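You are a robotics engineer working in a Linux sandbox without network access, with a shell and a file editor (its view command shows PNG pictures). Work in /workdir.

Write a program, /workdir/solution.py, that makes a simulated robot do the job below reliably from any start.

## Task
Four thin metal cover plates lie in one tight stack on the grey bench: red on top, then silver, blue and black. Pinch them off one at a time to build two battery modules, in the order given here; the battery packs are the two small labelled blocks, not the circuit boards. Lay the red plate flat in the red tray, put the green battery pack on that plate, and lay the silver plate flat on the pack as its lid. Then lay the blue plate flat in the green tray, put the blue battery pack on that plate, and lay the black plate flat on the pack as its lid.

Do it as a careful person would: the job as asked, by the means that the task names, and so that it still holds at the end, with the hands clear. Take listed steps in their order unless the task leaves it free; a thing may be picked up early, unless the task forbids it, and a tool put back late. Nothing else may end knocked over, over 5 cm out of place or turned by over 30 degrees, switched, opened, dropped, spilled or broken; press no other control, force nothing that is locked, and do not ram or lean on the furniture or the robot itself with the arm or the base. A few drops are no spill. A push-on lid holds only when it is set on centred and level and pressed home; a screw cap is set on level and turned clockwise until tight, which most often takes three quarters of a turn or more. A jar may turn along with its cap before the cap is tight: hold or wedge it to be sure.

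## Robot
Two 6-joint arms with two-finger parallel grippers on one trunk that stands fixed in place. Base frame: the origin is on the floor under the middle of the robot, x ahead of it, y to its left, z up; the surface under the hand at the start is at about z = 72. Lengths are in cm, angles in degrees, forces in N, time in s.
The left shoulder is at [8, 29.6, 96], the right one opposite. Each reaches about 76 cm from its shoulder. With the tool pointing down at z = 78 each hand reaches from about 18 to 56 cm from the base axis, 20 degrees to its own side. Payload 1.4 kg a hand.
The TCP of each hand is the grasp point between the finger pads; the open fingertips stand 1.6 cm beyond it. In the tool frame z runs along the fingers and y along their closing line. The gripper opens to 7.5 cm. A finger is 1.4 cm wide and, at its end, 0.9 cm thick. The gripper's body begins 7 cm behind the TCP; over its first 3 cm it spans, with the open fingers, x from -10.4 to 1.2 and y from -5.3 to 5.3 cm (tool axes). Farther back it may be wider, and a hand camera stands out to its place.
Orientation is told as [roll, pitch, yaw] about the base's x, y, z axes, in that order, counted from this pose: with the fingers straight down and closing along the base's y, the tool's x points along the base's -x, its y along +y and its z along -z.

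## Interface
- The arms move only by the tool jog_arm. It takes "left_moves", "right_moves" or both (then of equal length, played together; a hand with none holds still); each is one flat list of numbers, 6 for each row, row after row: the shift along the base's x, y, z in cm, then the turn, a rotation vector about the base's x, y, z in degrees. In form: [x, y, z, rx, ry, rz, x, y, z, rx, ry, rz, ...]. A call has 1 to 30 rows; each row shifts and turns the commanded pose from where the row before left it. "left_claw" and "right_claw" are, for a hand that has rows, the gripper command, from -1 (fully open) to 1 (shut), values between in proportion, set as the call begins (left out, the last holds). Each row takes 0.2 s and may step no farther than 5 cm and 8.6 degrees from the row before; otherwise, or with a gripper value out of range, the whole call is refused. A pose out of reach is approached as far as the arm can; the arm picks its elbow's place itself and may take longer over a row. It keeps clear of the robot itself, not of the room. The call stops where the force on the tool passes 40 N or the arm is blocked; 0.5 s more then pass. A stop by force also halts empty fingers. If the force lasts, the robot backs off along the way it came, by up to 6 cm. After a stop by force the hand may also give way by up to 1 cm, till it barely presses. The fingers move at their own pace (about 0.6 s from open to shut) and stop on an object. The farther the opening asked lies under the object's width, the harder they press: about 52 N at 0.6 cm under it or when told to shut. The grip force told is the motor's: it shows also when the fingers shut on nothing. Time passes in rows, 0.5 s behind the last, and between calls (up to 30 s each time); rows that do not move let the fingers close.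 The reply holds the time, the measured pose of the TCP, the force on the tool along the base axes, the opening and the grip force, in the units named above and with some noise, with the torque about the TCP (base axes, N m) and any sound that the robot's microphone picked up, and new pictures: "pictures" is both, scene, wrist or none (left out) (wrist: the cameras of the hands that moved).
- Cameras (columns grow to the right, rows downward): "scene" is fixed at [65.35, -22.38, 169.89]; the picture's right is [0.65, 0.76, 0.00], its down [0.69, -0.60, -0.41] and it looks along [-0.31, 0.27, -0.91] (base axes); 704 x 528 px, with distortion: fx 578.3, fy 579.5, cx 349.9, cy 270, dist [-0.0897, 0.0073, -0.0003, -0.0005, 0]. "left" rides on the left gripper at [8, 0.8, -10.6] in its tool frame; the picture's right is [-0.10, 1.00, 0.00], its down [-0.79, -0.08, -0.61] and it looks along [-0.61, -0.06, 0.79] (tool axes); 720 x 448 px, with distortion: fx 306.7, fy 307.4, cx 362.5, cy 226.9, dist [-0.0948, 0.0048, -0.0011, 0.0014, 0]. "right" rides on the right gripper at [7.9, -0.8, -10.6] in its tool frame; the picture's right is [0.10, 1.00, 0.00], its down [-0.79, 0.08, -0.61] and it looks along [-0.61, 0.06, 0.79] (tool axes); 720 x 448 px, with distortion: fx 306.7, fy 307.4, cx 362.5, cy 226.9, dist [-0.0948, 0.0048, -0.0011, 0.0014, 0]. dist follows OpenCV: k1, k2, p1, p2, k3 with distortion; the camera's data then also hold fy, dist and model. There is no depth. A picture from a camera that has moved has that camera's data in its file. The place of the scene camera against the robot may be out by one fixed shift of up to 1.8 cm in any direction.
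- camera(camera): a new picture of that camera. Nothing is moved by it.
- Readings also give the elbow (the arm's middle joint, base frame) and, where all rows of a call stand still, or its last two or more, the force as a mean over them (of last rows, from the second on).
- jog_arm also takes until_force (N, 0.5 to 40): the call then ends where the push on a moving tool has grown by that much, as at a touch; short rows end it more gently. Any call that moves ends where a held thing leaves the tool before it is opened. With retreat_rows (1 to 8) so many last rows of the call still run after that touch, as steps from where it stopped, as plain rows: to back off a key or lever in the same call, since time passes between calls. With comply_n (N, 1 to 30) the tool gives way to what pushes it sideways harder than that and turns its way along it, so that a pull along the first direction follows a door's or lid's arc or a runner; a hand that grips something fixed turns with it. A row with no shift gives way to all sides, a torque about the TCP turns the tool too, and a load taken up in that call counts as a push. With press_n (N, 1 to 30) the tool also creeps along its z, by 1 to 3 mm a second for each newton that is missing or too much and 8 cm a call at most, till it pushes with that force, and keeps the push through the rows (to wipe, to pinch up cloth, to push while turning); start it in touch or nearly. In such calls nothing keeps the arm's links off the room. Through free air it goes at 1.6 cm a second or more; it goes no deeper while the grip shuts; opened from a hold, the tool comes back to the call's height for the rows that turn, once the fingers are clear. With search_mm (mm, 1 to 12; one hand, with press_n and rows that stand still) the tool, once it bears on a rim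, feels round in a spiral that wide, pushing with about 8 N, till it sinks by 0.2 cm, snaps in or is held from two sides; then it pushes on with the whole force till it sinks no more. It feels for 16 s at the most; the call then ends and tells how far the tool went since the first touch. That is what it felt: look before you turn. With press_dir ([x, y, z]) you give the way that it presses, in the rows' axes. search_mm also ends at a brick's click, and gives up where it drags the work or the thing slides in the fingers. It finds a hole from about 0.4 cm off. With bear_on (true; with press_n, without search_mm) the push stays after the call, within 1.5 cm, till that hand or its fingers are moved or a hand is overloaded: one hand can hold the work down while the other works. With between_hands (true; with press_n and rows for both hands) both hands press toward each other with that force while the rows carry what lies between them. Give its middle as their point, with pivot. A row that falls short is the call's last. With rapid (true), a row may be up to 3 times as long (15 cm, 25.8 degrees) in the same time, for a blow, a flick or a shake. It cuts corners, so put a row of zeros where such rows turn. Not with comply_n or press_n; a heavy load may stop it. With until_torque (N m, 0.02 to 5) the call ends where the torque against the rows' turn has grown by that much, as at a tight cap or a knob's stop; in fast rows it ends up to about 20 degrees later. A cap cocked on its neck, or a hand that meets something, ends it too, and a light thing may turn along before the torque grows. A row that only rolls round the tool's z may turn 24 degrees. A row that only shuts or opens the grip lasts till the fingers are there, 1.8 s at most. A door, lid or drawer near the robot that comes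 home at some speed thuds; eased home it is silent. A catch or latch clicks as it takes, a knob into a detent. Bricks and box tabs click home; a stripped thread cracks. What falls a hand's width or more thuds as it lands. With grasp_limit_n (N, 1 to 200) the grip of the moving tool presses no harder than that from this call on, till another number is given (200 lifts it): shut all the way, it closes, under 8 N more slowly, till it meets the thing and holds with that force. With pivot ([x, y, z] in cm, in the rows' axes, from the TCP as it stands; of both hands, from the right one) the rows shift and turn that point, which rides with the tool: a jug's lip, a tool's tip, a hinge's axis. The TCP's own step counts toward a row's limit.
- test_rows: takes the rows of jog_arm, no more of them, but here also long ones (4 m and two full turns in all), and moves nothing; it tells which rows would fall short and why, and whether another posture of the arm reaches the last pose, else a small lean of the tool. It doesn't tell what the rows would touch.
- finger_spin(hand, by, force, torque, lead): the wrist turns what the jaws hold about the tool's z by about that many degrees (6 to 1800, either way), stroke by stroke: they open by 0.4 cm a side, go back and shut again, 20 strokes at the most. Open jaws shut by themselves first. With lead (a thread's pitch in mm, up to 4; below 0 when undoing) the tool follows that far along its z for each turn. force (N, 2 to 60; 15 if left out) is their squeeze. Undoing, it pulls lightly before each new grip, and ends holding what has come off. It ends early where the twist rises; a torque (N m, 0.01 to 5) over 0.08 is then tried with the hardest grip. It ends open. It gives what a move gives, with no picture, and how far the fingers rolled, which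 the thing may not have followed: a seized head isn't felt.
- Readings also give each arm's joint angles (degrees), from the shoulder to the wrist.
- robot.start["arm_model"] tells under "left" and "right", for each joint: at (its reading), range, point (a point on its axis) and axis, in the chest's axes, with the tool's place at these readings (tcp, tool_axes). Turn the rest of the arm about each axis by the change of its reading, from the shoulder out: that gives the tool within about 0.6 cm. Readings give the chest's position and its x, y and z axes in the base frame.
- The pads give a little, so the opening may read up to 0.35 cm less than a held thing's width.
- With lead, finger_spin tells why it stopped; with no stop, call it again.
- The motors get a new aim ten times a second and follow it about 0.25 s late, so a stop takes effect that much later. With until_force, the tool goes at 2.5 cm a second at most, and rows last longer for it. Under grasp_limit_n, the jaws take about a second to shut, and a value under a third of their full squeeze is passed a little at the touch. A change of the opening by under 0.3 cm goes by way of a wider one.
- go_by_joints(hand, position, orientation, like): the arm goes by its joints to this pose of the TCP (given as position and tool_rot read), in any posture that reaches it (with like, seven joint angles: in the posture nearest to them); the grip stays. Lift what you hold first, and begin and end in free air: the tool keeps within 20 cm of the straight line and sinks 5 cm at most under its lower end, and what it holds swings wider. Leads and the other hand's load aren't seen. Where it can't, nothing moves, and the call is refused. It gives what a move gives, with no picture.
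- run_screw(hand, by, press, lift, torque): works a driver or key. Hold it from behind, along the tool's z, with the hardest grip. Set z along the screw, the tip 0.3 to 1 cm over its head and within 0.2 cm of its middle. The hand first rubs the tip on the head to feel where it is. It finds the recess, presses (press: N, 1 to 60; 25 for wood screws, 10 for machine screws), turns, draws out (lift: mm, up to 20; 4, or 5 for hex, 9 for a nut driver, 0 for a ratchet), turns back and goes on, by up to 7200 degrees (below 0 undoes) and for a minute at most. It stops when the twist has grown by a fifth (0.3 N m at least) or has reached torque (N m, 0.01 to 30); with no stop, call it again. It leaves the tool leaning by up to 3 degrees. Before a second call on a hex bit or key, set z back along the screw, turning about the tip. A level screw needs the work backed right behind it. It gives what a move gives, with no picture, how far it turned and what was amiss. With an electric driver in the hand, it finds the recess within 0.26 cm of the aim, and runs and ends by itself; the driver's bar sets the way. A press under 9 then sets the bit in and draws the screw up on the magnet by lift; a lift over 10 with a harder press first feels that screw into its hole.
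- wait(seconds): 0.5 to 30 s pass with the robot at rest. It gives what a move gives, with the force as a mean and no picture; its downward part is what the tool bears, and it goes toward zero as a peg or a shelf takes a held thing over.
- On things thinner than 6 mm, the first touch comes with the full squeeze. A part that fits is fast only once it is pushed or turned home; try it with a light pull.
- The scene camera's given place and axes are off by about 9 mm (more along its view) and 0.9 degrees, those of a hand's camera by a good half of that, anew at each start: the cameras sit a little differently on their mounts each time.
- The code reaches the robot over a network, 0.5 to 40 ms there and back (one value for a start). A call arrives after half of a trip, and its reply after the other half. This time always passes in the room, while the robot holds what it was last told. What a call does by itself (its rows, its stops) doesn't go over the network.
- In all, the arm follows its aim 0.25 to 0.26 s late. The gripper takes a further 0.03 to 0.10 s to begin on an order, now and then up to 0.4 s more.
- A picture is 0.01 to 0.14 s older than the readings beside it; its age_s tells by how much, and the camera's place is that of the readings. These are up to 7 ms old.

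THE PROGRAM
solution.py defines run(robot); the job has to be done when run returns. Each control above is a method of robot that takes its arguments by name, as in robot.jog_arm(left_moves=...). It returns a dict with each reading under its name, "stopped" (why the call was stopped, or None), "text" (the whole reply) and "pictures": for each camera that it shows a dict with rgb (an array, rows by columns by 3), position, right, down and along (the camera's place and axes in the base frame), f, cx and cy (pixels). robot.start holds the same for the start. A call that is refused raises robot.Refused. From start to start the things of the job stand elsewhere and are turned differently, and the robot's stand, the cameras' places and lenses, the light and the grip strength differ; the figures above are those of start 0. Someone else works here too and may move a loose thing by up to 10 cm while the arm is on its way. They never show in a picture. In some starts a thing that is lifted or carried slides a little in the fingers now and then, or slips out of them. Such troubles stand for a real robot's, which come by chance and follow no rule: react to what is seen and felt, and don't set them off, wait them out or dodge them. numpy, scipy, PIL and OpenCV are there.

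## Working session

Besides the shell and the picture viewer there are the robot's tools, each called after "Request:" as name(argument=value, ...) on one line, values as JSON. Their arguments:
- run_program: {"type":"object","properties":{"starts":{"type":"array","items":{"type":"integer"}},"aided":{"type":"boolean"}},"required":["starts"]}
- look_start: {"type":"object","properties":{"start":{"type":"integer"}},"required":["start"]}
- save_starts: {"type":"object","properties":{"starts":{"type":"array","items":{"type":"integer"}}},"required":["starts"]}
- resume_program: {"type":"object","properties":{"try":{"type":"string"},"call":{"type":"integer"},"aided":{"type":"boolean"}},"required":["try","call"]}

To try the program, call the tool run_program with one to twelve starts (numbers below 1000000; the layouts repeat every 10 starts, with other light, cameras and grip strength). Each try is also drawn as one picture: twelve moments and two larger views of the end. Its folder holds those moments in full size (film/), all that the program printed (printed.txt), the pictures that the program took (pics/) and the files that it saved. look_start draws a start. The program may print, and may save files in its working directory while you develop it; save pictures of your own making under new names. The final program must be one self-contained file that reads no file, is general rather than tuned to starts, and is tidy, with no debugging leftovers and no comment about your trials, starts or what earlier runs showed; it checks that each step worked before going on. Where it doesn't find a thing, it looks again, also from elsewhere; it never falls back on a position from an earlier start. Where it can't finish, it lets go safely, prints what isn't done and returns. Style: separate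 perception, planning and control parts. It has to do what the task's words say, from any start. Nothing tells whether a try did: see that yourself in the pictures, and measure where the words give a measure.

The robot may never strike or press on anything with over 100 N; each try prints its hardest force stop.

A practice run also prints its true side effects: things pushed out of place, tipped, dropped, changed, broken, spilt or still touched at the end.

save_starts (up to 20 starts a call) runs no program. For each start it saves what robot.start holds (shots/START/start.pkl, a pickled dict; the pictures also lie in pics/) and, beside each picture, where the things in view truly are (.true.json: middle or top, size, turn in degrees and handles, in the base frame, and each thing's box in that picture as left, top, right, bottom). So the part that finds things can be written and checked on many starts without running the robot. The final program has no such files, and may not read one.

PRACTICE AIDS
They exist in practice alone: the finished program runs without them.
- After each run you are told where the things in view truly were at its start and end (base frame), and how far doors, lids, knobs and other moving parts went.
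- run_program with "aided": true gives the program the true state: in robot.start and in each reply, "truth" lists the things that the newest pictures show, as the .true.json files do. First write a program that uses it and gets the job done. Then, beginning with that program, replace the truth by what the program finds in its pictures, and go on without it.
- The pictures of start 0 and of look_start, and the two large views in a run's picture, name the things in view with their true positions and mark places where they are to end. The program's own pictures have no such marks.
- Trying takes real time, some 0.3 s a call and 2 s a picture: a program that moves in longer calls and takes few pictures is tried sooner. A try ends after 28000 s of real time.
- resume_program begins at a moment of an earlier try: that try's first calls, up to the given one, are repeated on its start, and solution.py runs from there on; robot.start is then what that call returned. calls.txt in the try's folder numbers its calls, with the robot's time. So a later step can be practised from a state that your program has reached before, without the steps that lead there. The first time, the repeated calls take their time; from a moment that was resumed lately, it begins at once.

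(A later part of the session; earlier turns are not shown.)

```bash
cd /workdir && cat src/50_world.py
```

```text
# ---------------------------------------------------------------------------
# Perception: what lies where
# ---------------------------------------------------------------------------

def area_around(points, margin):
    """The part of the bench within a margin of these points."""
    places = np.clip(np.reshape(points, (-1, 3))[:, :2], *BENCH_AREA.T)
    return np.clip([places.min(0) - margin, places.max(0) + margin], *BENCH_AREA.T).T


def overlap(first, second):
    return np.clip(first.T, *second.T).T


class Thing:
    """A tray, pack or plate. It can only lie on things of a lower layer, which were there before it."""

    def __init__(self, colour, shape, layer, stacked_on=()):
        self.colour, self.shape, self.layer, self.stacked_on = colour, shape, layer, stacked_on
        self.shapes, self.landmark, self.whereabouts = [shape], None, BENCH_AREA

    def __str__(self):
        return f"the {self.colour} {self.shape.name}"

    @property
    def known(self):
        return self.whereabouts is None

    @property
    def pose(self):
        """Its origin is the middle of its underside."""
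        return self.landmark.pose

    def heights(self, points):
        """Height of its upper side over or under these points; that of the bench where it is not."""
        pose, (length, width, height) = self.pose, self.shape.size
        local = pose.inverse @ points
        climb = (height - local[..., 2]) / pose.R[2, 2]
        x, y, _ = np.moveaxis(local + climb[..., None] * pose.R[2], -1, 0)
        heights = np.where(box(x, y, length, width), points[..., 2] + climb, BENCH_Z)
        return np.where(box(x, y, *TRAY_INSIDE), BENCH_Z + TRAY_FLOOR, heights) if self.shape is TRAY else heights

    def lies_over(self, other):
        points = self.pose @ self.shape.footprint(-0.3, spacing=0.8)
        return self.layer > other.layer and (other.heights(points) > BENCH_Z).any()

    def walls_between(self, first, second):
        """Corners of those walls of this tray that have the two points on different sides."""
        walls = []
        for axis, sign in product((0, 1), (-1, 1)):
            beyond = sign * (self.pose.inverse @ [first, second])[:, axis] - TRAY_INSIDE[axis] / 2
            if beyond.prod() < 0:
                wall = TRAY.body
                wall[:, axis] = sign * np.maximum(sign * wall[:, axis], TRAY_INSIDE[axis] / 2)
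                walls.append(self.pose @ wall)
        return walls


def ground(points, things):
    """Height, at these points, of the bench and of these things on it."""
    return np.max([np.full(points.shape[:-1], BENCH_Z)] + [thing.heights(points) for thing in things], axis=0)


@dataclass
class Finding:
    """A pose that explains a picture, how well it does, and whether it takes a stack to lie beneath."""

    merit: float
    pose: Pose
    sighting: Sighting
    stacked: bool


class World:
    """The things of the job as last seen, and the ground that they make for one another."""

    FLAT = np.array([20.0, 20.0, 0.03, 0.2, 0.2, 60.0])
    TILTED = np.array([20.0, 20.0, 0.07, 8.0, 8.0, 60.0])
    NEARBY = np.array([0.4, 0.4, np.inf, np.inf, np.inf, 4.0])
    SLOPES = np.array(list(product(np.arange(-5, 6) * 0.15, repeat=2)))
    NUDGES = [Pose(attitude(heading) @ [1.3, 0, 0]).turned(turn)
              for heading, turn in product(range(0, 360, 60), (-10, 10))]

    def __init__(self, start):
        self.calibration = Calibration(start)
        self.trays = {colour: Thing(colour, TRAY, 0) for colour in ("red", "green")}
        self.packs = {colour: Thing(colour, PACK, 1) for colour in ("green", "blue")}
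        self.plates = {}
        for layer, colour in enumerate(("black", "blue", "silver", "red"), 2):
            self.plates[colour] = Thing(colour, PLATE, layer, list(self.plates.values()))
        self.things = [*self.trays.values(), *self.packs.values(), *self.plates.values()]

    @property
    def known(self):
        return [thing for thing in self.things if thing.known]

    def load(self, thing):
        """What lies on or in the thing."""
        return [other for other in self.known if other.lies_over(thing)]

    def plate_under(self, thing):
        """The topmost plate that the thing lies on, if any."""
        return max((plate for plate in self.plates.values() if plate.known and thing.lies_over(plate)),
                   key=lambda plate: plate.layer, default=None)

    def beneath(self, thing):
        """All that the thing could lie on."""
        return [other for other in self.known if other.layer < thing.layer]

    def around(self, thing):
        """All that stays where it is when the thing is cleared and moved."""
        return [other for other in self.known if other is not thing and not (thing.known and other.lies_over(thing))]

    def is_borne(self, thing, pose, play):
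        """Whether the thing, at this pose, keeps out of the ground and has something under its upper half."""
        inner, outer = (pose @ thing.shape.footprint(margin) for margin in (-0.6, 0.3))
        upper = outer[outer[:, 2] > pose.p[2] - 0.05]
        gaps = [(points[:, 2] - ground(points, self.beneath(thing))).min() for points in (inner, upper)]
        return gaps[0] > -play and gaps[1] < play

    def rest(self, thing, pose):
        """How the thing comes to lie on the ground, with its middle and heading as in this pose."""
        level, grid = Pose.level(*pose.p[:2], BENCH_Z, pose.yaw), thing.shape.footprint(-0.3)
        under, slope = ground(level @ grid, self.beneath(thing)), np.zeros(2)
        for scale in (1, 0.2, 0.04):
            slopes = slope + scale * self.SLOPES
            heights = (under - slopes @ grid[:, :2].T).max(1)
            best = np.argmin(heights + 0.15 * np.linalg.norm(slopes, axis=1))
            slope = slopes[best]
        pitch, roll = np.degrees(np.arctan([slope[0], slope[1] / np.hypot(1, slope[0])]))
        return Pose([*pose.p[:2], heights[best]], attitude(pose.yaw, pitch, roll))

    def firm_spots(self, thing, pose):
        """Points of the thing's top, in its axes, on which a finger can press without tipping it."""
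        grid = thing.shape.footprint(-0.3)
        points = self.rest(thing, pose) @ grid
        gaps = points[:, 2] - ground(points, self.beneath(thing))
        hull = cv2.convexHull(grid[gaps < gaps.min() + 0.08, :2].astype(np.float32))
        firm = [cv2.pointPolygonTest(hull, (x, y), True) > 0.45 for x, y, _ in grid]
        return grid[firm] + [0, 0, thing.shape.size[2]]

    def in_place(self, thing, under):
        """Whether the thing lies flat within a tray, or flat and square on another thing."""
        offset = under.pose.inverse @ thing.pose
        if under.shape is TRAY:
            x, y, _ = (offset @ ring(thing.shape.size[0], thing.shape.size[1] + 1.8, 0.05, 0)).T
            placed, height = box(x, y, *TRAY_INSIDE).all(), TRAY_FLOOR
        else:
            placed = np.linalg.norm(offset.p[:2]) < 0.7 and abs(wrapped(offset.yaw, 180)) < 8
            height = under.shape.size[2]
        return placed and offset.tilt < 3 and abs(offset.p[2] - height) < 0.17 and thing.shape is not PACK_ON_SIDE

    def leeway(self, thing, pose, nearby):
        """Covariance of a pose in which the thing lies flat, or leans with its lowest corner on the ground."""
        if pose.tilt < 3:
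            return np.diag(np.minimum(self.FLAT, nearby)) ** 2
        transfer = twist_axes(pose.R.T) @ twist_transfer(pose.p - thing.shape.lowest_corner(pose))
        return transfer @ np.diag(np.minimum(self.TILTED, nearby)) ** 2 @ transfer.T

    def put(self, thing, pose, nearby=NEARBY):
        """Takes the thing to be about at this pose."""
        thing.landmark = self.calibration.include(Landmark(pose, self.leeway(thing, pose, nearby)))
        thing.whereabouts = None

    def stack_up(self, plates, pose):
        """Takes the plates to lie on one another on the bench, square beneath this pose."""
        for level, plate in enumerate(plates):
            self.put(plate, Pose.level(*pose.p[:2], BENCH_Z + level * PLATE.size[2], pose.yaw))

    def lift(self, thing):
        """Takes the thing off the ground; wherever it comes down, it is on top, and a pack may tumble."""
        self.stack_up([plate for plate in thing.stacked_on if plate.known and thing.lies_over(plate)], thing.pose)
        thing.whereabouts = area_around(thing.pose.p, 8)
        thing.landmark, thing.stacked_on = None, ()
        thing.layer = 1 + max(other.layer for other in self.things)
        thing.shapes = [PACK, PACK_ON_SIDE] if thing.shape is PACK else thing.shapes

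    def unblocked(self, view, thing, pose):
        """The view without what may hide the thing at this pose."""
        solids = [other.pose @ other.shape.body for other in self.known if other.layer > thing.layer]
        if thing.shape is not TRAY and pose.p[2] < BENCH_Z + 0.9:
            solids += [wall for tray in self.trays.values() if tray.known and tray.pose.distance(pose) < 18
                       for wall in tray.walls_between(view.pose.p, pose.p)]
        return view.behind(solids, 2)

    def track(self, view, thing, demands=((2, 0.66), (5, 0.75))):
        """Fits the thing where it is expected; tells whether it is there, or None if that is out of view."""
        clear = self.unblocked(view, thing, thing.pose)
        if share_in_view(clear, thing.shape, thing.pose) < 0.3:
            return None
        doubt = self.calibration.doubt(view, thing.landmark)
        for sigmas, least_support in demands:
            seen = fit_outline(clear, thing.shape, thing.colour, thing.pose, doubt, sigmas)
            if seen and seen.support > least_support and seen.surprise < 25:
                self.calibration.add(view, thing.landmark, seen)
                return True
        return False

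    def fit(self, view, thing, guess, stacked):
        """Fits the thing as it could lie, on the ground or on its stack, while it looks as in the guess."""
        ray = guess.p - view.pose.p
        height = BENCH_Z + PLATE.size[2] * len(thing.stacked_on) if stacked else self.rest(thing, guess).p[2]
        start = guess.shifted(ray * (height - guess.p[2]) / ray[2])
        start = start if stacked else self.rest(thing, start)
        doubt = view.doubt_at(start) + self.leeway(thing, start, 1.5 * self.NEARBY)
        seen = fit_outline(self.unblocked(view, thing, start), thing.shape, thing.colour, start, doubt)
        if seen is None or seen.visible < 0.45:
            return None
        tilted = start.tilt >= 3
        pose = seen.pose if tilted else Pose(seen.pose.p, start.R).turned(seen.pose.yaw - start.yaw)
        pose = pose.raised(thing.shape.lowest_corner(start)[2] - thing.shape.lowest_corner(pose)[2])
        if not stacked and not self.is_borne(thing, pose, play=0.6 if tilted else 0.15):
            return None
        for other in self.plates.values():
            alike = {other.colour, thing.colour} == set(GREYS)
            if alike and other.known and other.pose.distance(pose) < 2 and not self.load(other):
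                return None
        return Finding(seen.support * seen.visible ** 0.3 + 0.05 * stacked - 0.06 * tilted, pose, seen, stacked)

    def best_fit(self, view, thing, guesses):
        ways = product(guesses, thing.shape.turns, {False, bool(thing.stacked_on)})
        findings = [self.fit(view, thing, guess.turned(turn), stacked) for guess, turn, stacked in ways]
        return max(filter(None, findings), key=lambda finding: finding.merit, default=None)

    def likeliest(self, view, thing, area):
        """The best finding, within an area of the view, of the thing lying flat or leaning."""
        levels = BENCH_Z + np.array([0.0] if thing.shape is TRAY else [0.3, 1.4, 2.6])
        scored = [found for level in levels for found in search(view, thing.shape, thing.colour, level, area, 3)]
        guesses = [pose for _, pose in sorted(scored, key=lambda found: -found[0])]
        best = self.best_fit(view, thing, guesses)
        if thing.shape is TRAY or best and best.merit > 0.8 and best.pose.tilt < 3:
            return best
        return self.best_fit(view, thing, guesses + [guess @ nudge for guess in guesses[:3] for nudge in self.NUDGES])

    def seek(self, view, thing, area):
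        """Searches an area of the view for the thing, any way up that it may be; tells whether it is found."""
        for shape in thing.shapes:
            supposed = copy(thing)
            supposed.shape = shape
            best = self.likeliest(view, supposed, area)
            if best and best.merit > 0.62:
                thing.shape = shape
                self.relocate(thing, best)
                self.calibration.add(view, thing.landmark, best.sighting)
                return True
        return False

    def relocate(self, thing, finding):
        """Puts the thing where it was found: a tray with its contents, a plate with its stack."""
        pose = finding.pose
        if thing.shape is TRAY and thing.landmark:
            move = pose.turned(180 * round((thing.pose.yaw - pose.yaw) / 180)) @ thing.pose.inverse
            for other in self.load(thing):
                self.put(other, move @ other.pose)
        if finding.stacked and not all(plate.known and plate.pose.distance(pose) < 2.5 for plate in thing.stacked_on):
            self.stack_up(thing.stacked_on, pose)
        self.put(thing, pose, nearby=np.inf)

    def update(self, view, thing):
        """Tells whether the thing may be hidden, or shows: where it was, around there, or faintly where it was."""
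        return (self.track(view, thing) is not False or self.seek(view, thing, area_around(thing.pose.p, 13))
                or self.track(view, thing, demands=[(2, 0.42)]))

    def review(self, view, thing):
        """Looks for the packs and plates next to a thing, which it may have shifted, and under it."""
        neighbours = [other for other in self.around(thing)
                      if other.shape is not TRAY and other.pose.distance(thing.pose) < 10]
        for other in sorted(neighbours, key=lambda other: -other.layer):
            above = [plate for plate in self.known if other in plate.stacked_on]
            tracked = self.track(view, other)
            if (tracked is False or above and not tracked) and self.seek(view, other, area_around(other.pose.p, 7)):
                for plate in above:
                    if plate.pose.distance(other.pose) > 1:
                        plate.stacked_on = ()
                        self.put(plate, self.rest(plate, plate.pose))

    def watch_trays(self, view, hand):
        """Updates the trays near the hand; one that should be in plain view but is not counts as lost."""
        for tray in self.trays.values():
            if tray.known and tray.pose.distance(hand) < 24 and self.track(view, tray) is False:
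                in_plain_view = share_in_view(view, TRAY, tray.pose) > 0.6
                if not self.seek(view, tray, area_around(tray.pose.p, 13)) and in_plain_view:
                    tray.whereabouts = area_around(tray.pose.p, 11)

    def face_shows(self, view, plate):
        """Whether what is in view of the plate's face has its colour."""
        colours = view.colours(view.project(plate.pose @ plate.shape.footprint(-0.4))[None])[0]
        colours = colours[np.isfinite(colours[:, 0])]
        return len(colours) < 10 or np.mean(purity(colours, plate.colour) > 1) > 0.3

    def clutter(self, view):
        """A test of whether the view shows, at points of the bench, anything but it and the known things."""
        clear = view.behind([thing.pose @ thing.shape.body for thing in self.known], 5)

        def cluttered(points):
            pixels = view.project(points * [1, 1, 0] + [0, 0, BENCH_Z])[None]
            if np.isnan(view.colours(pixels)).any() or points[:, 0].min() < BENCH_AREA[0, 0] + 3:
                return True
            colours = clear.colours(pixels)[0]
            colours = np.vstack([colours[np.isfinite(colours[:, 0])], np.ones(3)])
            usual = np.median(colours, axis=0).clip(0.65)
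            foreign = (np.abs(colours - usual).max(1) > 0.3) | (purity(colours, "silver") < 1)
            return foreign.sum() > 0.015 * len(points)

        return cluttered
```

```bash
cd /workdir && cat src/60_planning.py src/70_control.py
```

```text
# ---------------------------------------------------------------------------
# Planning
# ---------------------------------------------------------------------------

@dataclass
class Grip:
    """A way to take a thing across its width: the hand, in the thing's axes, as it closes and as it holds."""

    closing: Pose
    holding: Pose
    shallow: bool
    risk: float
    side: str = None
    strain: float = 0.0
    spin: float = 0.0

    @property
    def cost(self):
        return self.risk + self.strain


class Planner:
    """Chooses grips, places, viewpoints and routes that the arms reach without strain."""

    RELAY_COST = 9.0
    CLEARANCES = (0.0, 0.35, 0.8)
    TIPPING = Pose([0, 0, 0.8], attitude(0, 0, 45))
    FINGER_SECTIONS = ((0.0, -0.4, 0.3, 0.55), (0.9, -0.9, 1.1, 0.8), (2.2, -1.0, 1.4, 1.0), (3.6, -1.1, 1.8, 1.3))
    HAND_CORNERS = np.array([[x, y, z] for (x, z), y in product(((10.4, 8.6), (-10.5, 10.0)), (-4.0, 4.0))])

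    def __init__(self, world):
        self.world, self.models = world, world.calibration.models
        self.tried = defaultdict(list)

    def strain(self, side, hand):
        """How near this pose is to the ends of the arm's reach (infinite beyond), and the wrist's spin."""
        model = self.models[side]
        joints = model.joints_for(hand)
        if joints is None or not 29 < joints[2] < 150:
            return np.inf, 0.0
        if (joints < model.chain.limits[:, 0] + 4).any() or (joints > model.chain.limits[:, 1] - 4).any():
            return np.inf, 0.0
        return (max(0, 50 - joints[2]) / 18) ** 2 + (max(0, abs(joints[5]) - 95) / 20) ** 2, joints[5]

    def column_strain(self, side, hand):
        """The same for coming down to this pose from above."""
        strain, spin = self.strain(side, hand)
        return (strain if np.isinf(strain) else max(strain, self.strain(side, hand.raised(6))[0])), spin

    def has_room(self, hands, gaps, obstacles, margin=0.0):
        """Whether the hand clears the obstacles at each pose, while its fingers move between two gaps."""
        fingers = np.array([[x, sign * y, z] for z, back, front, thickness in self.FINGER_SECTIONS
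                            for x in np.linspace(back - margin, front + margin, 6) for sign in (-1, 1)
                            for y in np.linspace(gaps[0] / 2, gaps[1] / 2 + thickness + margin, 7)])
        points = np.array([hand @ fingers for hand in hands])
        lowest = np.array([(hand @ self.HAND_CORNERS)[:, 2].min() for hand in hands])
        return (points[..., 2] > ground(points, obstacles) - 0.05).all(1) & (lowest > BENCH_Z + 3.5)

    def repeats(self, thing, side, hand):
        """How often the hand has been about there, in the thing's axes, in vain."""
        return sum(other_side == side and other.distance(hand) < 0.5 and abs(wrapped(other.yaw - hand.yaw)) < 20
                   for other_side, other in self.tried[thing])

    @staticmethod
    def plate_grips(shape, plain):
        """Grips on a plate's edges, each finger reaching just beneath its face or well beyond it."""
        _, width, thickness = shape.size
        reaches = (PINCH_DEPTH, 0.4, 0.65)
        depths = zip(reaches, reaches) if plain else product(reaches, repeat=2)
        places, leans = ((0,), (0, 7, 14)) if plain else (np.arange(-4, 5) * 0.8, (0, 7, 14, -12, 24, -24))
        for (right, left), along, lean in product(depths, places, leans):
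            shallow = min(right, left) == PINCH_DEPTH
            if not shallow or 0 <= lean <= 14 and abs(along) < 3:
                roll = np.degrees((right - left) / width)
                tips = Pose([along, 0, thickness - (right + left) / 2], attitude(0, lean, roll))
                hand = tips @ Pose([TIP_EDGE * np.sign(lean), 0, 0])
                askew = np.array([lean / 6, along / 1.2, roll / 3] if shallow else [lean / 16, along / 2.4, roll / 5])
                yield Grip(hand, hand, shallow, askew @ askew + 0.65 - min(right, left))

    @staticmethod
    def pack_grips(shape, plain):
        """Grips on a pack's sides; a rolled hand reaches farther, and the pack turns to its fingers."""
        places, rolls = ((0,), (0,)) if plain else ((0, 1.5, -1.5), (0, 7, -7, 14, -14, 19, -19))
        for depth, along, lean, roll in product((1.6, 1.1), places, (0, 8, 16, 24, 31), rolls):
            tips = [along + 0.8 * np.tan(np.radians(lean)), 0, shape.size[2] - depth + lean / 150]
            holding = Pose(tips, attitude(0, lean))
            closing = holding.raised(2.0 * np.sin(np.radians(abs(roll)))) @ Pose(R=attitude(0, 0, roll))
            askew = np.array([lean / 20, along / 1.2, roll / 8, (1.6 - depth) / 0.4])
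            if depth > 1.5 or abs(roll) < 10:
                yield Grip(closing, holding, False, askew @ askew)

    def grips(self, thing, pose, plain=False):
        """The grips, or just the plain ones, with which the arms can take the thing there, the easiest first."""
        shape, obstacles, grips = thing.shape, self.world.around(thing), []
        can_feel = pose.tilt < 12 and len(self.world.firm_spots(thing, pose)) > 0
        ways = [replace(grip, closing=turn @ grip.closing, holding=turn @ grip.holding)
                for grip in (self.plate_grips if shape is PLATE else self.pack_grips)(shape, plain)
                for turn in (Pose(), Pose().turned(180)) if can_feel or not grip.shallow]
        deepest = [(pose @ grip.closing).raised(-0.25 if shape is PLATE and not grip.shallow else 0) for grip in ways]
        fitting, *roomy = (self.has_room(deepest, (shape.size[1] - 0.6, shape.opening), obstacles, margin)
                           for margin in self.CLEARANCES)
        tightness = 1.6 * np.logical_not(roomy).sum(0)
        for (grip, tight), side in product(compress(zip(ways, tightness), fitting), SIDES):
            strain, spin = self.column_strain(side, pose @ grip.closing)
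            if np.isfinite(strain):
                risk = grip.risk + tight + 3 * (grip.shallow and pose.tilt > 1)
                strain += 0 if plain else self.repeats(thing, side, grip.closing) * (1 if grip.shallow else 2)
                grips.append(replace(grip, risk=risk, side=side, strain=strain, spin=spin))
        return sorted(grips, key=lambda grip: grip.cost)

    def touches(self, plate, grip):
        """For each finger, where its tip is in the hand, and the hand, in the plate's axes, as it alone touches."""
        spots, closing = self.world.firm_spots(plate, plate.pose), grip.closing
        lean = np.degrees(np.arcsin(closing.R[2, 0]))
        across = attitude(closing.yaw)[:, 1]
        if not len(spots):
            raise Setback(f"{plate} would tip at a touch")
        touches = []
        for sign in (-1, 1):
            spot = spots[np.linalg.norm(spots - closing.p - 1.3 * sign * across, axis=1).argmin()]
            half = np.clip((PLATE.opening / 2 + sign * spot @ across) / 2, 0.8, 2.2)
            tip = np.array([-TIP_EDGE * np.sign(round(lean)), sign * half, 0])
            touches.append((tip, Pose(spot, attitude(closing.yaw, lean, -2.5 * sign)) @ Pose(-tip)))
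        return touches

    def facing(self, grip, goal):
        """The cost of bringing a held thing to the goal the easier way round, and the goal turned that way."""
        options = []
        for turned in (goal, Pose(goal.p, attitude(180) @ goal.R)):
            strain, spin = self.column_strain(grip.side, turned @ grip.holding)
            options.append((strain + abs(spin - grip.spin) / 200, turned))
        return min(options, key=lambda option: option[0])

    def transfer(self, grips, goal, limit=np.inf):
        """The cost, under a limit, of the best of these grips for bringing a thing to the goal, and that grip."""
        best, tried = (limit, None), set()
        for grip in grips:
            key = grip.side, grip.holding.p.tobytes(), grip.holding.R.tobytes()
            if grip.cost < best[0] and key not in tried:
                tried.add(key)
                cost = grip.cost + self.facing(grip, goal)[0]
                best = (cost, grip) if cost < best[0] else best
        return best

    def module_place(self, tray, parts):
        """The pose in the tray at which the parts, each given with its grips, are stacked most easily."""
        places = [((along / 4) ** 2 + (across / 1.8) ** 2 + (0.8 if yaw % 90 else 0),
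                   tray.pose @ Pose.level(along, across, TRAY_FLOOR, yaw))
                  for along, across, yaw in product((0, 2, -2, 4.3, -4.3), (0, 1.4, -1.4), range(0, 180, 15))]
        plate, best, lowest = parts[0][0], None, 8 * self.RELAY_COST
        for cost, place in sorted(places, key=lambda option: option[0]):
            if cost >= lowest:
                break
            room = np.vstack([place @ PLATE.footprint(0.8), place @ ring(2.0, PLATE.opening + 2.2, 0.05, 0.0)])
            if np.abs(ground(room, self.world.around(plate)) - place.p[2]).max() > 0.15:
                continue
            goal = place
            for thing, grips in parts:
                direct, grip = self.transfer(grips, goal, min(self.RELAY_COST, lowest - cost))
                cost += direct
                if grip is None and cost < lowest:
                    cost += self.transfer(self.grips(thing, goal, plain=True), goal, lowest - cost)[0]
                goal = goal.raised(thing.shape.size[2])
            if cost < lowest:
                best, lowest = place, cost
        return best

    def spare_place(self, view, thing, grips, near, onward=None):
        """A bare spot of the bench, and a grip for it, from which an arm can bring the thing on to a goal.
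        A pack on its side is to be set down there beyond its tipping point."""
        cluttered, surroundings = self.world.clutter(view), self.world.known
        margin, posture = (5.0, self.TIPPING) if thing.shape is PACK_ON_SIDE else (2.0, Pose())
        points = [np.array([x, y, BENCH_Z]) for x, y in product(range(27, 58, 3), range(-42, 43, 3))]
        best, lowest = (None, None), np.inf
        for point, yaw in product(sorted(points, key=lambda point: np.linalg.norm(point - near)), (0, 45, 90, 135)):
            spot, detour = Pose(point, attitude(yaw)), np.linalg.norm(point - near) / 10
            if detour >= lowest:
                break
            room, spot = spot @ thing.shape.footprint(margin), spot @ posture
            if (ground(room, surroundings) > BENCH_Z).any() or cluttered(room):
                continue
            cost, grip = self.transfer(grips, spot, min(lowest - detour, 3 * self.RELAY_COST))
            if grip and onward:
                cost += self.transfer(self.grips(thing, spot, plain=True), onward)[0]
            if grip and detour + cost < lowest:
                best, lowest = (spot, grip), detour + cost
        return best

    def slides(self, thing):
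        """Costs and halfway and end poses of the straight ways along which the thing slides, never uphill."""
        least = 6 if self.tried[thing] else 1.5
        for heading in range(0, 360, 20):
            way, stations = attitude(heading)[:, 0], []
            for distance in np.arange(0, 12.1, 0.5):
                stations.append(self.world.rest(thing, thing.pose.shifted(way * distance)))
                if stations[-1].p[2] > min(station.p[2] for station in stations) + 0.06:
                    break
                if distance in (2, 3, 4, 5.5, 7.5, 9.5, 12):
                    yield max(distance, 2 * least - distance) / 4, stations[len(stations) // 2], stations[-2]

    def rubbing_hand(self, thing, halfway, end):
        """The cost, the arm and its fingertips' pose, in the thing's axes, that best slide the thing to the end."""
        pose, (length, width, height) = thing.pose, thing.shape.size
        way = (end.p - pose.p) / end.distance(pose)
        lead = (way @ pose.R - 10 * pose.R[2])[:2] * (1 if thing.shape is PLATE else -1)
        ideal = np.r_[lead / np.abs(lead / [length / 2 - 1.3, width / 2 - 1.3]).max(), height]
        firm = self.world.firm_spots(thing, pose)
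        spots = [ideal, np.array([0, 0, height]), ideal * [1, -1, 1], ideal * [-1, 1, 1]]
        options = []
        for spot, lean, yaw in product(spots, (0, 15, 30), range(0, 360, 30)):
            spot = firm[np.linalg.norm(firm - spot, axis=1).argmin()] if len(firm) else spot
            hands = [Pose(station @ spot, attitude(yaw, lean)) for station in (pose, halfway, end)]
            options.append((np.linalg.norm(spot - ideal) / 3 + lean / 15, hands))
        best = (np.inf, None, None)
        for cost, hands in sorted(options, key=lambda option: option[0]):
            raised = [hand.raised(0.4) for hand in hands]
            if cost < best[0] and self.has_room(raised, (0, 0.6), self.world.around(thing), 0.5).all():
                for side in SIDES:
                    offset = pose.inverse @ hands[0]
                    strain = max(self.column_strain(side, hand)[0] for hand in hands[::2])
                    total = cost + strain + 2 * self.repeats(thing, side, offset)
                    best = (total, side, offset) if total < best[0] else best
        return best

    def drag(self, view, thing):
        """The arm, its fingertips' pose on the thing, and where it slides the thing so that it can be gripped."""
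        cluttered, best, lowest = self.world.clutter(view), None, 30
        for cost, halfway, end in sorted(self.slides(thing), key=lambda slide: slide[0]):
            if cost < lowest and not any(cluttered(pose @ thing.shape.footprint(0.8)) for pose in (halfway, end)):
                cost += min((grip.risk + grip.strain / 3 for grip in self.grips(thing, end, plain=True)), default=15)
                effort, side, offset = self.rubbing_hand(thing, halfway, end) if cost < lowest else (np.inf, None, None)
                if cost + effort < lowest:
                    best, lowest = (side, offset, end), cost + effort
        return best

    def heading(self, side, point):
        """The yaw at which the arm reaches straight out to this point."""
        x, y, _ = point - self.models[side].shoulder.p
        return np.degrees(np.arctan2(y, x))

    def viewpoint(self, side, point, height, turn=0.0, lean=0.0):
        """A pose at that height, turned and leaning about as asked, from which the camera sees the point."""
        for ahead, extra, swing in product((0, 4, 8, 12, 18, 24), (0, 15), (0, 20, -20, 45, -45, 90, -90)):
            level = Pose.level(*point[:2], BENCH_Z + height, self.heading(side, point) + turn + swing)
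            hand = level @ Pose([4 - ahead, 0, 0], attitude(0, lean + extra))
            if self.strain(side, hand)[0] < 1.5:
                return hand
        return None

    def sweep(self, area):
        """Arms and poses from which the hands' cameras see an area bit by bit, its middle first."""
        xs, ys = (np.linspace(low, high, 2 * int((high - low) / step) + 3)[1::2]
                  for (low, high), step in zip(area, (10, 18)))
        points = sorted(product(xs, ys), key=lambda point: np.linalg.norm(point - area.mean(1)))
        for turn, (x, y) in product((0, 70), points):
            side = "left" if y > 0 else "right"
            hand = self.viewpoint(side, np.array([x, y, BENCH_Z]), 13, turn * np.sign(y))
            if hand:
                yield side, hand

    def standoff(self, side, hand, sideways):
        """A pose a little beyond this one, and so far to the side, from which the camera sees under a load."""
        options = [hand.shifted(attitude(hand.yaw) @ [beyond, part * sideways, 0])
                   for part, beyond in product((1, 0.5, 0), (2.5, 1.2, 0))]
        return next((pose for pose in options if self.strain(side, pose)[0] < 3), hand)

    def route(self, side, start, end, shunned=()):
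        """Joint angles along an even way between two postures, bowed away from some points if it can be."""
        model, shares = self.models[side], np.linspace(0, 1, 13)
        plain = np.linspace(start, end, len(shares))
        hands = [model.hand(joints) for joints in plain]
        heights = np.linspace(hands[0].p[2], hands[-1].p[2], len(shares))
        chord = hands[-1].p - hands[0].p
        best, lowest = plain, np.inf
        for bow in (0, 0.1, -0.1, 0.2, -0.2, 0.3, -0.3):
            bowed = [Pose([*(hand.p[:2] + bow * np.sin(np.pi * share) * chord[1::-1] * [1, -1]), height], hand.R)
                     for hand, share, height in zip(hands, shares, heights)][1:-1]
            nearness = sum(max(0, 9 - hand.distance(Pose(point))) ** 2 for hand, point in product(bowed, shunned))
            if nearness + 40 * abs(bow) < lowest:
                path = [model.joints_for(hand) for hand in bowed]
                if all(joints is not None and 25 < joints[2] < 153 for joints in path):
                    best, lowest = [start, *path, end], nearness + 40 * abs(bow)
        return best


# ---------------------------------------------------------------------------
# Control
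# ---------------------------------------------------------------------------

class Arm:
    """Moves one hand to true poses, aiming each joint beyond its goal by what friction holds it back."""

    FRICTION = np.array([0.25, 0.65, 0.45, 0.3, 0.2, 0.2])
    GIVE = 0.05
    SHOULDER = np.array([0.0, 1.0, 0.0, 0.0, 0.0, 0.0])

    def __init__(self, robot, model):
        self.robot, self.model, self.chain, self.side = robot, model, model.chain, model.chain.side
        self.read(robot.start)
        self.aim = self.joints
        self.lag, self.lag_joints, self.landings = np.zeros(6), np.zeros(6), 0

    def read(self, reading):
        self.reading = reading
        self.joints = self.chain.read_joints(reading)
        self.opening = reading[self.side + "_opening"]
        self.squeeze = reading[self.side + "_grasp_force"]

    def tool_at(self, joints):
        return self.chain.forward(joints)[0] @ Chain.TOOL_IN_HAND

    @property
    def hand(self):
        return self.model.hand(self.joints)

    @property
    def holds(self):
        return self.squeeze > 4 and self.opening > 1.5

    def joints_for(self, hand):
        joints = self.model.joints_for(hand)
        if joints is None or (joints < self.chain.limits[:, 0]).any() or (joints > self.chain.limits[:, 1]).any():
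            raise Setback(f"a pose is out of the {self.side} arm's reach")
        return joints

    def call(self, control, **arguments):
        try:
            self.read(control(**arguments))
        except self.robot.Refused as refusal:
            self.aim = self.joints
            raise Setback(f"the {self.side} arm refused: {refusal}") from refusal

    def send(self, aims, **options):
        """Commands these joint angles one after the other."""
        rows = []
        for aim in aims:
            step = self.tool_at(self.aim).step_to(self.tool_at(aim))
            count = int(max(np.linalg.norm(step[:3]) / 4.8, np.linalg.norm(step[3:]) / 8.3)) + 1
            rows += [step / count] * count
            self.aim = aim
        for first in range(0, len(rows), 30):
            moves, held = {self.side + "_moves": np.ravel(rows[first:first + 30]).tolist()}, self.holds
            self.call(self.robot.jog_arm, **moves, **options)
            if self.reading["stopped"] or "out of reach" in self.reading["text"]:
                self.aim = self.joints
                raise Setback(f"the {self.side} arm stopped: {self.reading['stopped'] or 'out of reach'}")
            if held and not self.holds and not options:
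                raise Setback(f"the {self.side} hand lost its load")

    def anchor(self):
        """Sets the robot's commanded pose outright, so that it is known from here on."""
        hand = self.chain.forward(self.aim)[0]
        yaw, pitch, roll = Rotation.from_matrix(hand.R).as_euler("ZYX", degrees=True)
        self.call(self.robot.go_by_joints, hand=self.side, position=self.tool_at(self.aim).p.tolist(),
                  orientation=[roll, pitch, yaw], like=np.insert(self.aim, 2, 0).tolist())

    def aims_along(self, path, speed):
        """Aims that ease along a path of joint angles at up to that many cm a row."""
        tools = [self.tool_at(joints) for joints in path]
        steps = np.array([before.step_to(after) for before, after in zip(tools, tools[1:])])
        efforts = np.maximum(np.linalg.norm(steps[:, :3], axis=1), np.linalg.norm(steps[:, 3:], axis=1) / 2.2)
        marks = np.r_[0, np.cumsum(efforts + 1e-6)]
        shares = (1 - np.cos(np.linspace(0, np.pi, int(1.57 * marks[-1] / speed) + 4))) / 2
        joints = np.transpose([np.interp(shares * marks[-1], marks, angles) for angles in np.transpose(path)])
        senses = np.clip(np.diff(joints, axis=0) / np.diff(shares)[:, None] / 0.6, -1, 1)
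        return list(joints[1:] + self.FRICTION * senses)

    def follow(self, path):
        """Swings along a path of joint angles."""
        aims = self.aims_along(path, speed=4.5)
        self.send(aims + aims[-1:])

    def line(self, start, goal):
        """Joint angles along the straight line between two poses."""
        step = start.step_to(goal)
        return [self.joints_for(Pose(start.p + share * step[:3], rotation(share * step[3:]) @ start.R))
                for share in np.linspace(0, 1, 6)]

    def slide(self, *goals):
        """Goes through poses along straight lines, the last at a gentler pace."""
        aims = []
        for start, goal in zip((self.hand, *goals), goals):
            aims += self.aims_along(self.line(start, goal), speed=1.2 if goal is goals[-1] else 2.5)
        self.send(aims + aims[-1:])

    def hop(self, goal):
        """Rises 2 cm over a pose and comes down on it, always alike, so that the joints lag alike."""
        joints = self.joints_for(goal)
        rise = self.joints_for(goal.raised(2)) - joints
        if not self.landings or np.abs(joints - self.lag_joints).max() > 8:
            self.lag, self.landings = -self.FRICTION * np.clip(rise / 0.6, -1, 1), 0
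        self.lag_joints = joints
        low = joints + self.lag
        top = low + rise - 1.2 * self.SHOULDER
        clear = self.aim + rise / 2 - 1.2 * self.SHOULDER
        descent = [low + share * rise for share in (0.75, 0.5, 0.25, 0, 0, 0)]
        self.send([clear, top, top, *descent, low - 0.65 * self.lag])
        return joints - self.joints

    def land(self, goal, higher, lower):
        """Hops onto a pose, learning the lag, until the hand rests no more than so much higher or lower."""
        held_up = 0
        for _ in range(20):
            shortfall = self.hop(goal)
            self.landings += 1
            self.lag = self.lag + shortfall * max(1 / self.landings, 0.25)
            height = self.hand.p[2] - goal.p[2]
            if -lower < height < higher and self.hand.distance(goal) < 0.28:
                return
            held_up = held_up + 1 if height > higher else 0
            if held_up > 4:
                break
        self.landings = 0
        raise Setback(f"the {self.side} hand does not settle")

    def feel_down(self):
        """Lowers the hand, by the shoulder alone, until something bears it; tells how far the arm gives."""
        step = 0.55 * self.SHOULDER / abs(self.chain.forward(self.joints)[1][2, 1])
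        for _ in range(4):
            before = self.hand
            self.send([self.aim + step] * 2)
            if self.hand.p[2] > before.p[2] - 0.15:
                return self.GIVE * (self.aim - self.joints - self.FRICTION) @ self.SHOULDER
        raise Setback(f"the {self.side} hand felt nothing beneath it")

    def rub(self, shift):
        """Moves the hand by this shift, aiming farther by what it will lag, while the shoulder bears down."""
        goal = self.hand.shifted(shift * (1 + 0.5 / np.linalg.norm(shift)))
        aims = self.aims_along(self.line(self.hand, goal), speed=0.6)
        self.send([aim + 0.9 * self.SHOULDER for aim in aims + aims[-1:]])

    def relax(self):
        """Takes the push off the shoulder."""
        self.send([self.aim + self.SHOULDER * (self.joints - self.aim - 0.3)] * 2)

    def lift(self, height):
        """Rises from a touch, at first by the shoulder alone so as to drag nothing along."""
        goal = self.hand.raised(height)
        self.send([self.aim + self.SHOULDER * (self.joints - self.aim - angle) for angle in (0.5, 1.0, 1.5)])
        self.slide(goal)

    def set_opening(self, opening):
        claw = float(np.clip(1 - 2 * opening / FULL_OPENING, -1, 1))
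        self.send([self.aim], **{self.side + "_claw": claw})
```

```bash
cd /workdir && cat src/80_handling.py src/90_job.py
```

```text
@dataclass
class Load:
    """What a hand holds, how, and where it came from."""

    thing: Thing
    grip: Grip
    origin: Pose


class Worker:
    """Looks at things, takes them and sets them down, with one arm at a time."""

    PARKED = {"left": Pose.level(30, 48, BENCH_Z + 18, 30), "right": Pose.level(30, -48, BENCH_Z + 18, -30)}

    def __init__(self, robot, world, planner):
        self.robot, self.world, self.planner = robot, world, planner
        self.arms = {side: Arm(robot, world.calibration.models[side]) for side in SIDES}
        self.tip_errors = {side: [] for side in SIDES}
        self.deeper = 0.0
        self.arm = self.load = None

    def get_ready(self):
        """Parks both arms."""
        for arm in self.arms.values():
            self.arm = arm
            self.park()
            arm.anchor()

    def go(self, side, hand):
        """Brings a hand there over the top of all things, with the other arm out of the way."""
        arm = self.arms[side]
        if self.arm is not arm:
            self.park()
        self.arm = arm
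        if arm.hand.p[2] < CARRY_Z - 0.6:
            arm.lift(CARRY_Z + 1 - arm.hand.p[2])
        shunned = [thing.pose.p for thing in self.world.known if self.load and thing.shape is not TRAY]
        arm.follow(self.planner.route(side, arm.joints, arm.joints_for(hand), shunned))

    def park(self):
        if self.arm:
            self.go(self.arm.side, self.PARKED[self.arm.side])
            self.arm = None

    def survey(self):
        """The scene camera's view, with both arms out of it."""
        self.park()
        view = View("scene", self.robot.camera(camera="scene")["pictures"]["scene"])
        self.world.calibration.place(view)
        return view

    def look(self):
        """The working hand's view, made true by the trays in it."""
        arm = self.arm
        view = View(arm.side, self.robot.camera(camera=arm.side)["pictures"][arm.side], arm.joints)
        self.world.calibration.place(view)
        solids = hand_solids(arm.opening)
        if self.load:
            solids.append(self.load.grip.holding.inverse @ self.load.thing.shape.body)
        view = view.behind([arm.hand @ solid for solid in solids], 7)
        self.world.watch_trays(view, arm.hand)
        return view

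    def sight(self, thing):
        """Brings the thing's pose up to date; one that is not about where it was has to be found anew."""
        before = thing.pose
        seen = self.world.update(self.look(), thing)
        change = before.step_to(thing.pose)
        if not seen or np.linalg.norm(change[:3]) > 1.5 or np.linalg.norm(change[3:]) > 10:
            thing.whereabouts = area_around(thing.pose.p, 4 if seen else 11)
            if seen:
                self.planner.tried[thing].clear()
            raise Setback(f"{thing} is not where it was")

    def tip_error(self):
        """By how much the hand is taken to be higher than it is, as far as it has been felt."""
        return np.median(self.tip_errors[self.arm.side] or [-0.1])

    def approach(self, thing, side, offset, opening):
        """Comes down, looking, to just over a pose in the thing's axes."""
        hand = thing.pose @ offset
        self.go(side, hand.raised(max(CARRY_Z + 1.5 - hand.p[2], 3.5)))
        self.planner.tried[thing].append((side, offset))
        self.arm.set_opening(opening)
        self.sight(thing)
        self.arm.slide((thing.pose @ offset).raised(2.5))
        self.sight(thing)

    def touch(self, thing, tip, hand, error):
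        """Sets one fingertip on the thing; returns a measure of how high over its top the tip is taken to be."""
        arm = self.arm
        arm.set_opening(2 * abs(tip[1]))
        goal = (thing.pose @ hand).raised(error)
        arm.slide(goal.raised(1.2), goal.raised(0.1))
        give, joints = arm.feel_down(), arm.joints
        arm.lift(1.2)
        return lambda: (thing.pose.inverse @ arm.model.hand(joints) @ tip)[2] + give - thing.shape.size[2]

    def felt_pose(self, plate, grip):
        """The pose for closing on the plate, made true by touching its face with each finger."""
        right, left = self.planner.touches(plate, grip)
        right_error = self.touch(plate, *right, self.tip_error())
        left_error = self.touch(plate, *left, right_error())
        if abs(right_error() - self.tip_error()) > 0.25:
            right_error = self.touch(plate, *right, right_error())
        self.arm.set_opening(plate.shape.opening)
        self.sight(plate)
        slope, error = np.polyfit([right[0][1], left[0][1]], [right_error(), left_error()], 1)
        if abs(slope) > 0.07:
            raise Setback(f"{plate} does not feel as it looks")
        self.tip_errors[self.arm.side].append(error)
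        return plate.pose @ grip.closing.raised(error) @ Pose(R=attitude(0, 0, np.degrees(slope)))

    def pinch(self, plate, grip):
        """Closes the fingers on the edges of a plate, above whatever it lies on."""
        arm, stacked = self.arm, self.world.plate_under(plate)
        goal = self.felt_pose(plate, grip).raised(-self.deeper if stacked else -0.02)
        arm.land(goal, higher=0.035, lower=0.03 if stacked else 0.1)
        arm.set_opening(plate.shape.size[1] - 0.3)
        if stacked and not arm.holds:
            self.deeper = min(self.deeper + 0.02, 0.06)
        drift = arm.hand.p[2] - goal.p[2]
        return drift < 0.07 and (drift > -0.06 or not stacked)

    def clasp(self, thing, grip):
        """Closes the fingers on the sides of a thing that leaves room for them."""
        arm = self.arm
        if not self.tip_errors[arm.side] and len(self.world.firm_spots(thing, thing.pose)):
            error = self.touch(thing, *self.planner.touches(thing, grip)[0], self.tip_error())
            arm.set_opening(thing.shape.opening)
            self.sight(thing)
            self.tip_errors[arm.side].append(error())
        play = 0.17 if thing.shape is PLATE else 0.3
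        arm.land((thing.pose @ grip.closing).raised(self.tip_error()), higher=play, lower=play)
        arm.set_opening(thing.shape.size[1] - 0.5)
        return abs(arm.opening - thing.shape.size[1]) < 0.45

    def left_behind(self, plate, thoroughly):
        """Whether the plate that lay under the load still shows in its place or, at a thorough look, near it."""
        if self.world.face_shows(self.look(), plate):
            return True
        if thoroughly:
            self.go(self.arm.side, self.planner.standoff(self.arm.side, self.arm.hand.raised(1), 6.5))
        return thoroughly and self.world.seek(self.look(), plate, area_around(plate.pose.p, 9))

    def take(self, thing, grip):
        """Grips the thing and lifts it, and it alone, to the carrying height."""
        self.approach(thing, grip.side, grip.closing, thing.shape.opening)
        arm, under = self.arm, self.world.plate_under(thing)
        if not (self.pinch(thing, grip) if grip.shallow else self.clasp(thing, grip)) or not arm.holds:
            raise Setback(f"the fingers did not close well on {thing}")
        origin = thing.pose
        along, _, up = origin.inverse @ arm.hand.p - grip.closing.p
        holding = grip.holding.shifted([along, 0, up])
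        self.load = Load(thing, replace(grip, holding=holding, spin=arm.joints[5]), origin)
        self.world.lift(thing)
        arm.lift(max(CARRY_Z - origin.p[2], 1.5) + 4 * np.sin(np.radians(origin.tilt)))
        if under and grip.shallow and not self.left_behind(under, thoroughly=len(self.planner.tried[thing]) > 1):
            self.deeper = max(self.deeper - 0.02, -0.06)
            raise Setback(f"{under} did not stay behind")
        self.planner.tried[thing].clear()

    def over(self, goal):
        """The hand's poses with the load at the carrying height over a goal, and at that goal."""
        cost, goal = self.planner.facing(self.load.grip, goal)
        if np.isinf(cost):
            raise Setback(f"the place for {self.load.thing} is out of reach")
        hand = goal @ self.load.grip.holding
        return hand.raised(max(CARRY_Z - goal.p[2], 1.5)), hand

    def preview(self, under, offset, grip):
        """Looks at what is to bear a thing, from where the hand will hide it as it brings that."""
        self.go(grip.side, (self.planner.facing(grip, under.pose @ offset)[1] @ grip.holding).raised(4.5))
        self.arm.set_opening(FULL_OPENING)
        self.sight(under)

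    def carry(self, under, offset):
        """Brings the load up to its place on another thing, following that if it has been moved."""
        for sideways in (0, 6.5, -6.5):
            before, side = under.pose, self.arm.side
            self.go(side, self.planner.standoff(side, self.over(before @ offset)[0], sideways))
            view = self.look()
            seen = under.known if under.shape is TRAY else self.world.update(view, under)
            if seen and before.distance(under.pose) < 2.5:
                return
        under.whereabouts = area_around(under.pose.p, 11)
        raise Setback(f"{under} is not where it was")

    def lower(self, goal):
        """Lowers the load at a goal until it is borne."""
        arm = self.arm
        above, hand = self.over(goal)
        if above.distance(arm.hand) > 9 or np.linalg.norm(arm.hand.step_to(above)[3:]) > 20:
            self.go(arm.side, above)
        arm.slide(above, hand.raised(1.0))
        arm.slide(hand.raised(0.1))
        arm.feel_down()
        arm.relax()

    def set_down(self, goal):
        """Lays the load at a goal, lets go, and looks how it lies."""
        arm, thing = self.arm, self.load.thing
        self.lower(goal)
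        self.world.put(thing, self.world.rest(thing, arm.hand @ self.load.grip.holding.inverse))
        self.let_go()
        arm.lift(4.5)
        arm.set_opening(FULL_OPENING)
        self.sight(thing)

    def tip_over(self, goal):
        """Sets the load on one edge and draws the fingers off along its faces, so that it settles flat."""
        self.lower(goal)
        self.load.thing.whereabouts = area_around(self.arm.hand.p, 4.5)
        self.let_go()
        self.arm.slide(self.arm.hand @ Pose().raised(3.5))

    def let_go(self):
        self.arm.set_opening(self.load.thing.shape.size[1] + (0.6 if self.load.grip.shallow else 1.2))
        self.load = None

    def drag(self, thing, side, offset, end):
        """Slides the thing, by the fingertips on its top, to where it can be gripped."""
        self.approach(thing, side, offset, 0.6)
        arm, start = self.arm, (thing.pose @ offset).raised(self.tip_error())
        arm.slide(start.raised(0.2))
        arm.feel_down()
        if arm.hand.p[2] > start.p[2] + 0.55:
            raise Setback(f"the fingers did not get down to {thing}")
        thing.whereabouts = area_around(end.p, 4)
        arm.rub((end @ offset).p - (thing.pose @ offset).p)
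        arm.lift(5)
        self.planner.tried[thing].clear()

    def recover(self):
        """Frees the hand after a setback: a load goes back whence it came, a lost one is noted."""
        arm, load = self.arm, self.load
        if load and arm.holds:
            try:
                self.set_down(load.origin)
            except Setback as setback:
                print(setback)
        if self.load:
            load.thing.whereabouts = area_around(arm.hand.p, 9.5)
            self.let_go()
        elif arm and arm.hand.p[2] < CARRY_Z - 0.6:
            arm.set_opening(min(arm.opening + 1.2, FULL_OPENING))


# ---------------------------------------------------------------------------
# The job
# ---------------------------------------------------------------------------

class Job:
    """Works on the first step that is not done, again and again, until all are seen to be done."""

    PATIENCE = 24
    CALIBRATION_LOOKS = ((14, -75, 0), (11, -30, 25), (11, 0, 0), (9, 45, 0), (9, 90, 0))

    def __init__(self, robot):
        self.world = World(robot.start)
        self.planner = Planner(self.world)
        self.worker = Worker(robot, self.world, self.planner)
        trays, packs, plates = self.world.trays, self.world.packs, self.world.plates
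        self.modules = [(trays["red"], plates["red"], packs["green"], plates["silver"]),
                        (trays["green"], plates["blue"], packs["blue"], plates["black"])]
        self.steps = [step for module in self.modules for step in zip(module[1:], module)]
        self.uncalibrated, self.drags, self.stuck = list(SIDES), Counter(), []

    def open_steps(self):
        return [(thing, under) for thing, under in self.steps
                if not (thing.known and under.known and self.world.in_place(thing, under))]

    def calibrate(self, side):
        """Looks at the tray on the arm's side from several postures."""
        sign = 1 if side == "left" else -1
        tray = max(self.world.trays.values(), key=lambda tray: sign * tray.pose.p[1])
        for height, turn, lean in self.CALIBRATION_LOOKS:
            hand = self.planner.viewpoint(side, tray.pose.p, height, sign * turn, lean)
            if hand and tray.known:
                self.worker.go(side, hand)
                self.worker.look()
        if tray.known:
            self.uncalibrated.remove(side)

    def confirm(self, thing):
        """Looks at the thing and its neighbours from close by; it counts as lost if it does not show."""
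        side = "left" if thing.pose.p[1] > 0 else "right"
        for turn in (0, 60, -60):
            hand = self.planner.viewpoint(side, thing.pose.p, 9, turn)
            if hand:
                self.worker.go(side, hand)
                view = self.worker.look()
                if self.world.update(view, thing):
                    self.world.review(view, thing)
                    return True
        thing.whereabouts = area_around(thing.pose.p, 11)
        return False

    def searches(self, area):
        """Views, and the areas to search in them: first where a thing is likeliest, then everywhere."""
        for part in (BENCH_AREA,) if area is BENCH_AREA else (area, BENCH_AREA):
            if part is BENCH_AREA:
                yield self.worker.survey(), part
            for side, hand in self.planner.sweep(part):
                self.worker.go(side, hand)
                self.worker.arm.set_opening(FULL_OPENING)
                yield self.worker.look(), overlap(part, area_around(hand.p, 20))

    def find(self, thing):
        if not any(self.world.seek(view, thing, area) and self.confirm(thing)
                   for view, area in self.searches(thing.whereabouts)):
            raise Lost(f"{thing} is nowhere to be seen")

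    def set_aside(self, thing, grips, onward=None):
        """Lays the thing on a bare spot of the bench: out of the way, or within reach of a goal."""
        near = thing.pose.p if onward is None else (thing.pose.p + onward.p) / 2
        spot, grip = self.planner.spare_place(self.worker.survey(), thing, grips, near, onward)
        if spot is None:
            raise Setback(f"there is no spare place for {thing}")
        self.take(thing, grip)
        if thing.shape is PACK_ON_SIDE:
            self.worker.tip_over(spot)
        else:
            self.worker.set_down(spot)

    def place_on(self, under, thing, grips):
        """Where the thing belongs, in the axes of what is to bear it."""
        if under.shape is not TRAY:
            return Pose().raised(under.shape.size[2])
        later = next(module[2:] for module in self.modules if module[0] is under)
        parts = [(thing, grips)] + [(part, self.planner.grips(part, part.pose)) for part in later if part.known]
        place = self.planner.module_place(under, parts)
        if place is None:
            raise Setback(f"there is no room in {under}")
        return under.pose.inverse @ place

    def take(self, thing, grip):
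        self.worker.take(thing, grip)
        self.drags[thing] = 0
        self.stuck = [other for other in self.stuck if other is not thing]

    def loosen(self, thing, grips):
        """Drags a thing that is hard to grip, or else clears a pack next to it; tells whether it did either."""
        misses = len(self.planner.tried[thing]) * (0.5 if thing.stacked_on else 1.3)
        hardship = misses + min((grip.risk for grip in grips), default=np.inf)
        if hardship < 2.8 + 2 * self.drags[thing]:
            return False
        plan = self.planner.drag(self.worker.survey(), thing)
        if plan:
            self.drags[thing] += 1
            self.worker.drag(thing, *plan)
            return True
        for pack in self.world.packs.values():
            if hardship > 8 and pack is not thing and pack.pose.distance(thing.pose) < 10 and not self.world.load(pack):
                self.stuck.append(thing)
                self.set_aside(pack, self.planner.grips(pack, pack.pose))
                return True
        if not grips:
            raise Setback(f"there is no way to take {thing}")
        return False

    def work_on(self, thing, under):
        """Makes one move toward laying the thing on the other."""
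        in_the_way = set(self.stuck + self.world.load(thing) + self.world.load(under)) - {thing}
        moved = max(in_the_way, key=lambda other: other.layer, default=thing)
        grips = self.planner.grips(moved, moved.pose)
        if self.loosen(moved, grips):
            return
        if in_the_way or moved.shape is PACK_ON_SIDE:
            self.set_aside(moved, grips)
            return
        offset = self.place_on(under, thing, grips)
        grip = self.planner.transfer(grips, under.pose @ offset, self.planner.RELAY_COST + grips[0].cost)[1]
        if grip is None:
            self.set_aside(thing, grips, under.pose @ offset)
            return
        if under.shape is not TRAY:
            self.worker.preview(under, offset, grip)
            self.check_next(thing, under)
        self.take(thing, grip)
        self.worker.carry(under, offset)
        self.check_next(thing, under)
        self.worker.set_down(under.pose @ offset)

    def check_next(self, thing, under):
        if self.open_steps()[0] != (thing, under):
            raise Setback(f"{under} is not in its place")

    def advance(self):
        """Does the next thing that there is to do; tells whether the job is seen to be done."""
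        lost = [thing for thing in [*self.world.trays.values(), *(step[0] for step in self.steps)] if not thing.known]
        if self.uncalibrated and not any(thing.shape is TRAY for thing in lost):
            self.calibrate(self.uncalibrated[0])
        elif lost:
            self.find(lost[0])
        elif self.open_steps():
            self.work_on(*self.open_steps()[0])
        else:
            return all([self.confirm(module[-1]) for module in self.modules]) and not self.open_steps()
        return False

    def begin(self):
        self.worker.get_ready()
        view = self.worker.survey()
        for thing in [*self.world.trays.values(), *self.world.packs.values(), self.world.plates["red"]]:
            self.world.seek(view, thing, BENCH_AREA)

    def attempt(self, action):
        """Frees the hand and tries an action; a setback is only told, as the next look shows what it has left."""
        try:
            self.worker.recover()
            return action()
        except Setback as setback:
            print(setback)
            return None

    def run(self):
        fewest_open, patience = len(self.steps), self.PATIENCE
        self.attempt(self.begin)
        try:
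            while patience and not self.attempt(self.advance):
                patience = self.PATIENCE if len(self.open_steps()) < fewest_open else patience - 1
                fewest_open = min(fewest_open, len(self.open_steps()))
        except Lost as loss:
            print(loss)
        self.attempt(self.worker.park)
        for thing, under in self.open_steps():
            print(f"Not done: {thing} on {under}.")


def run(robot):
    Job(robot).run()
```

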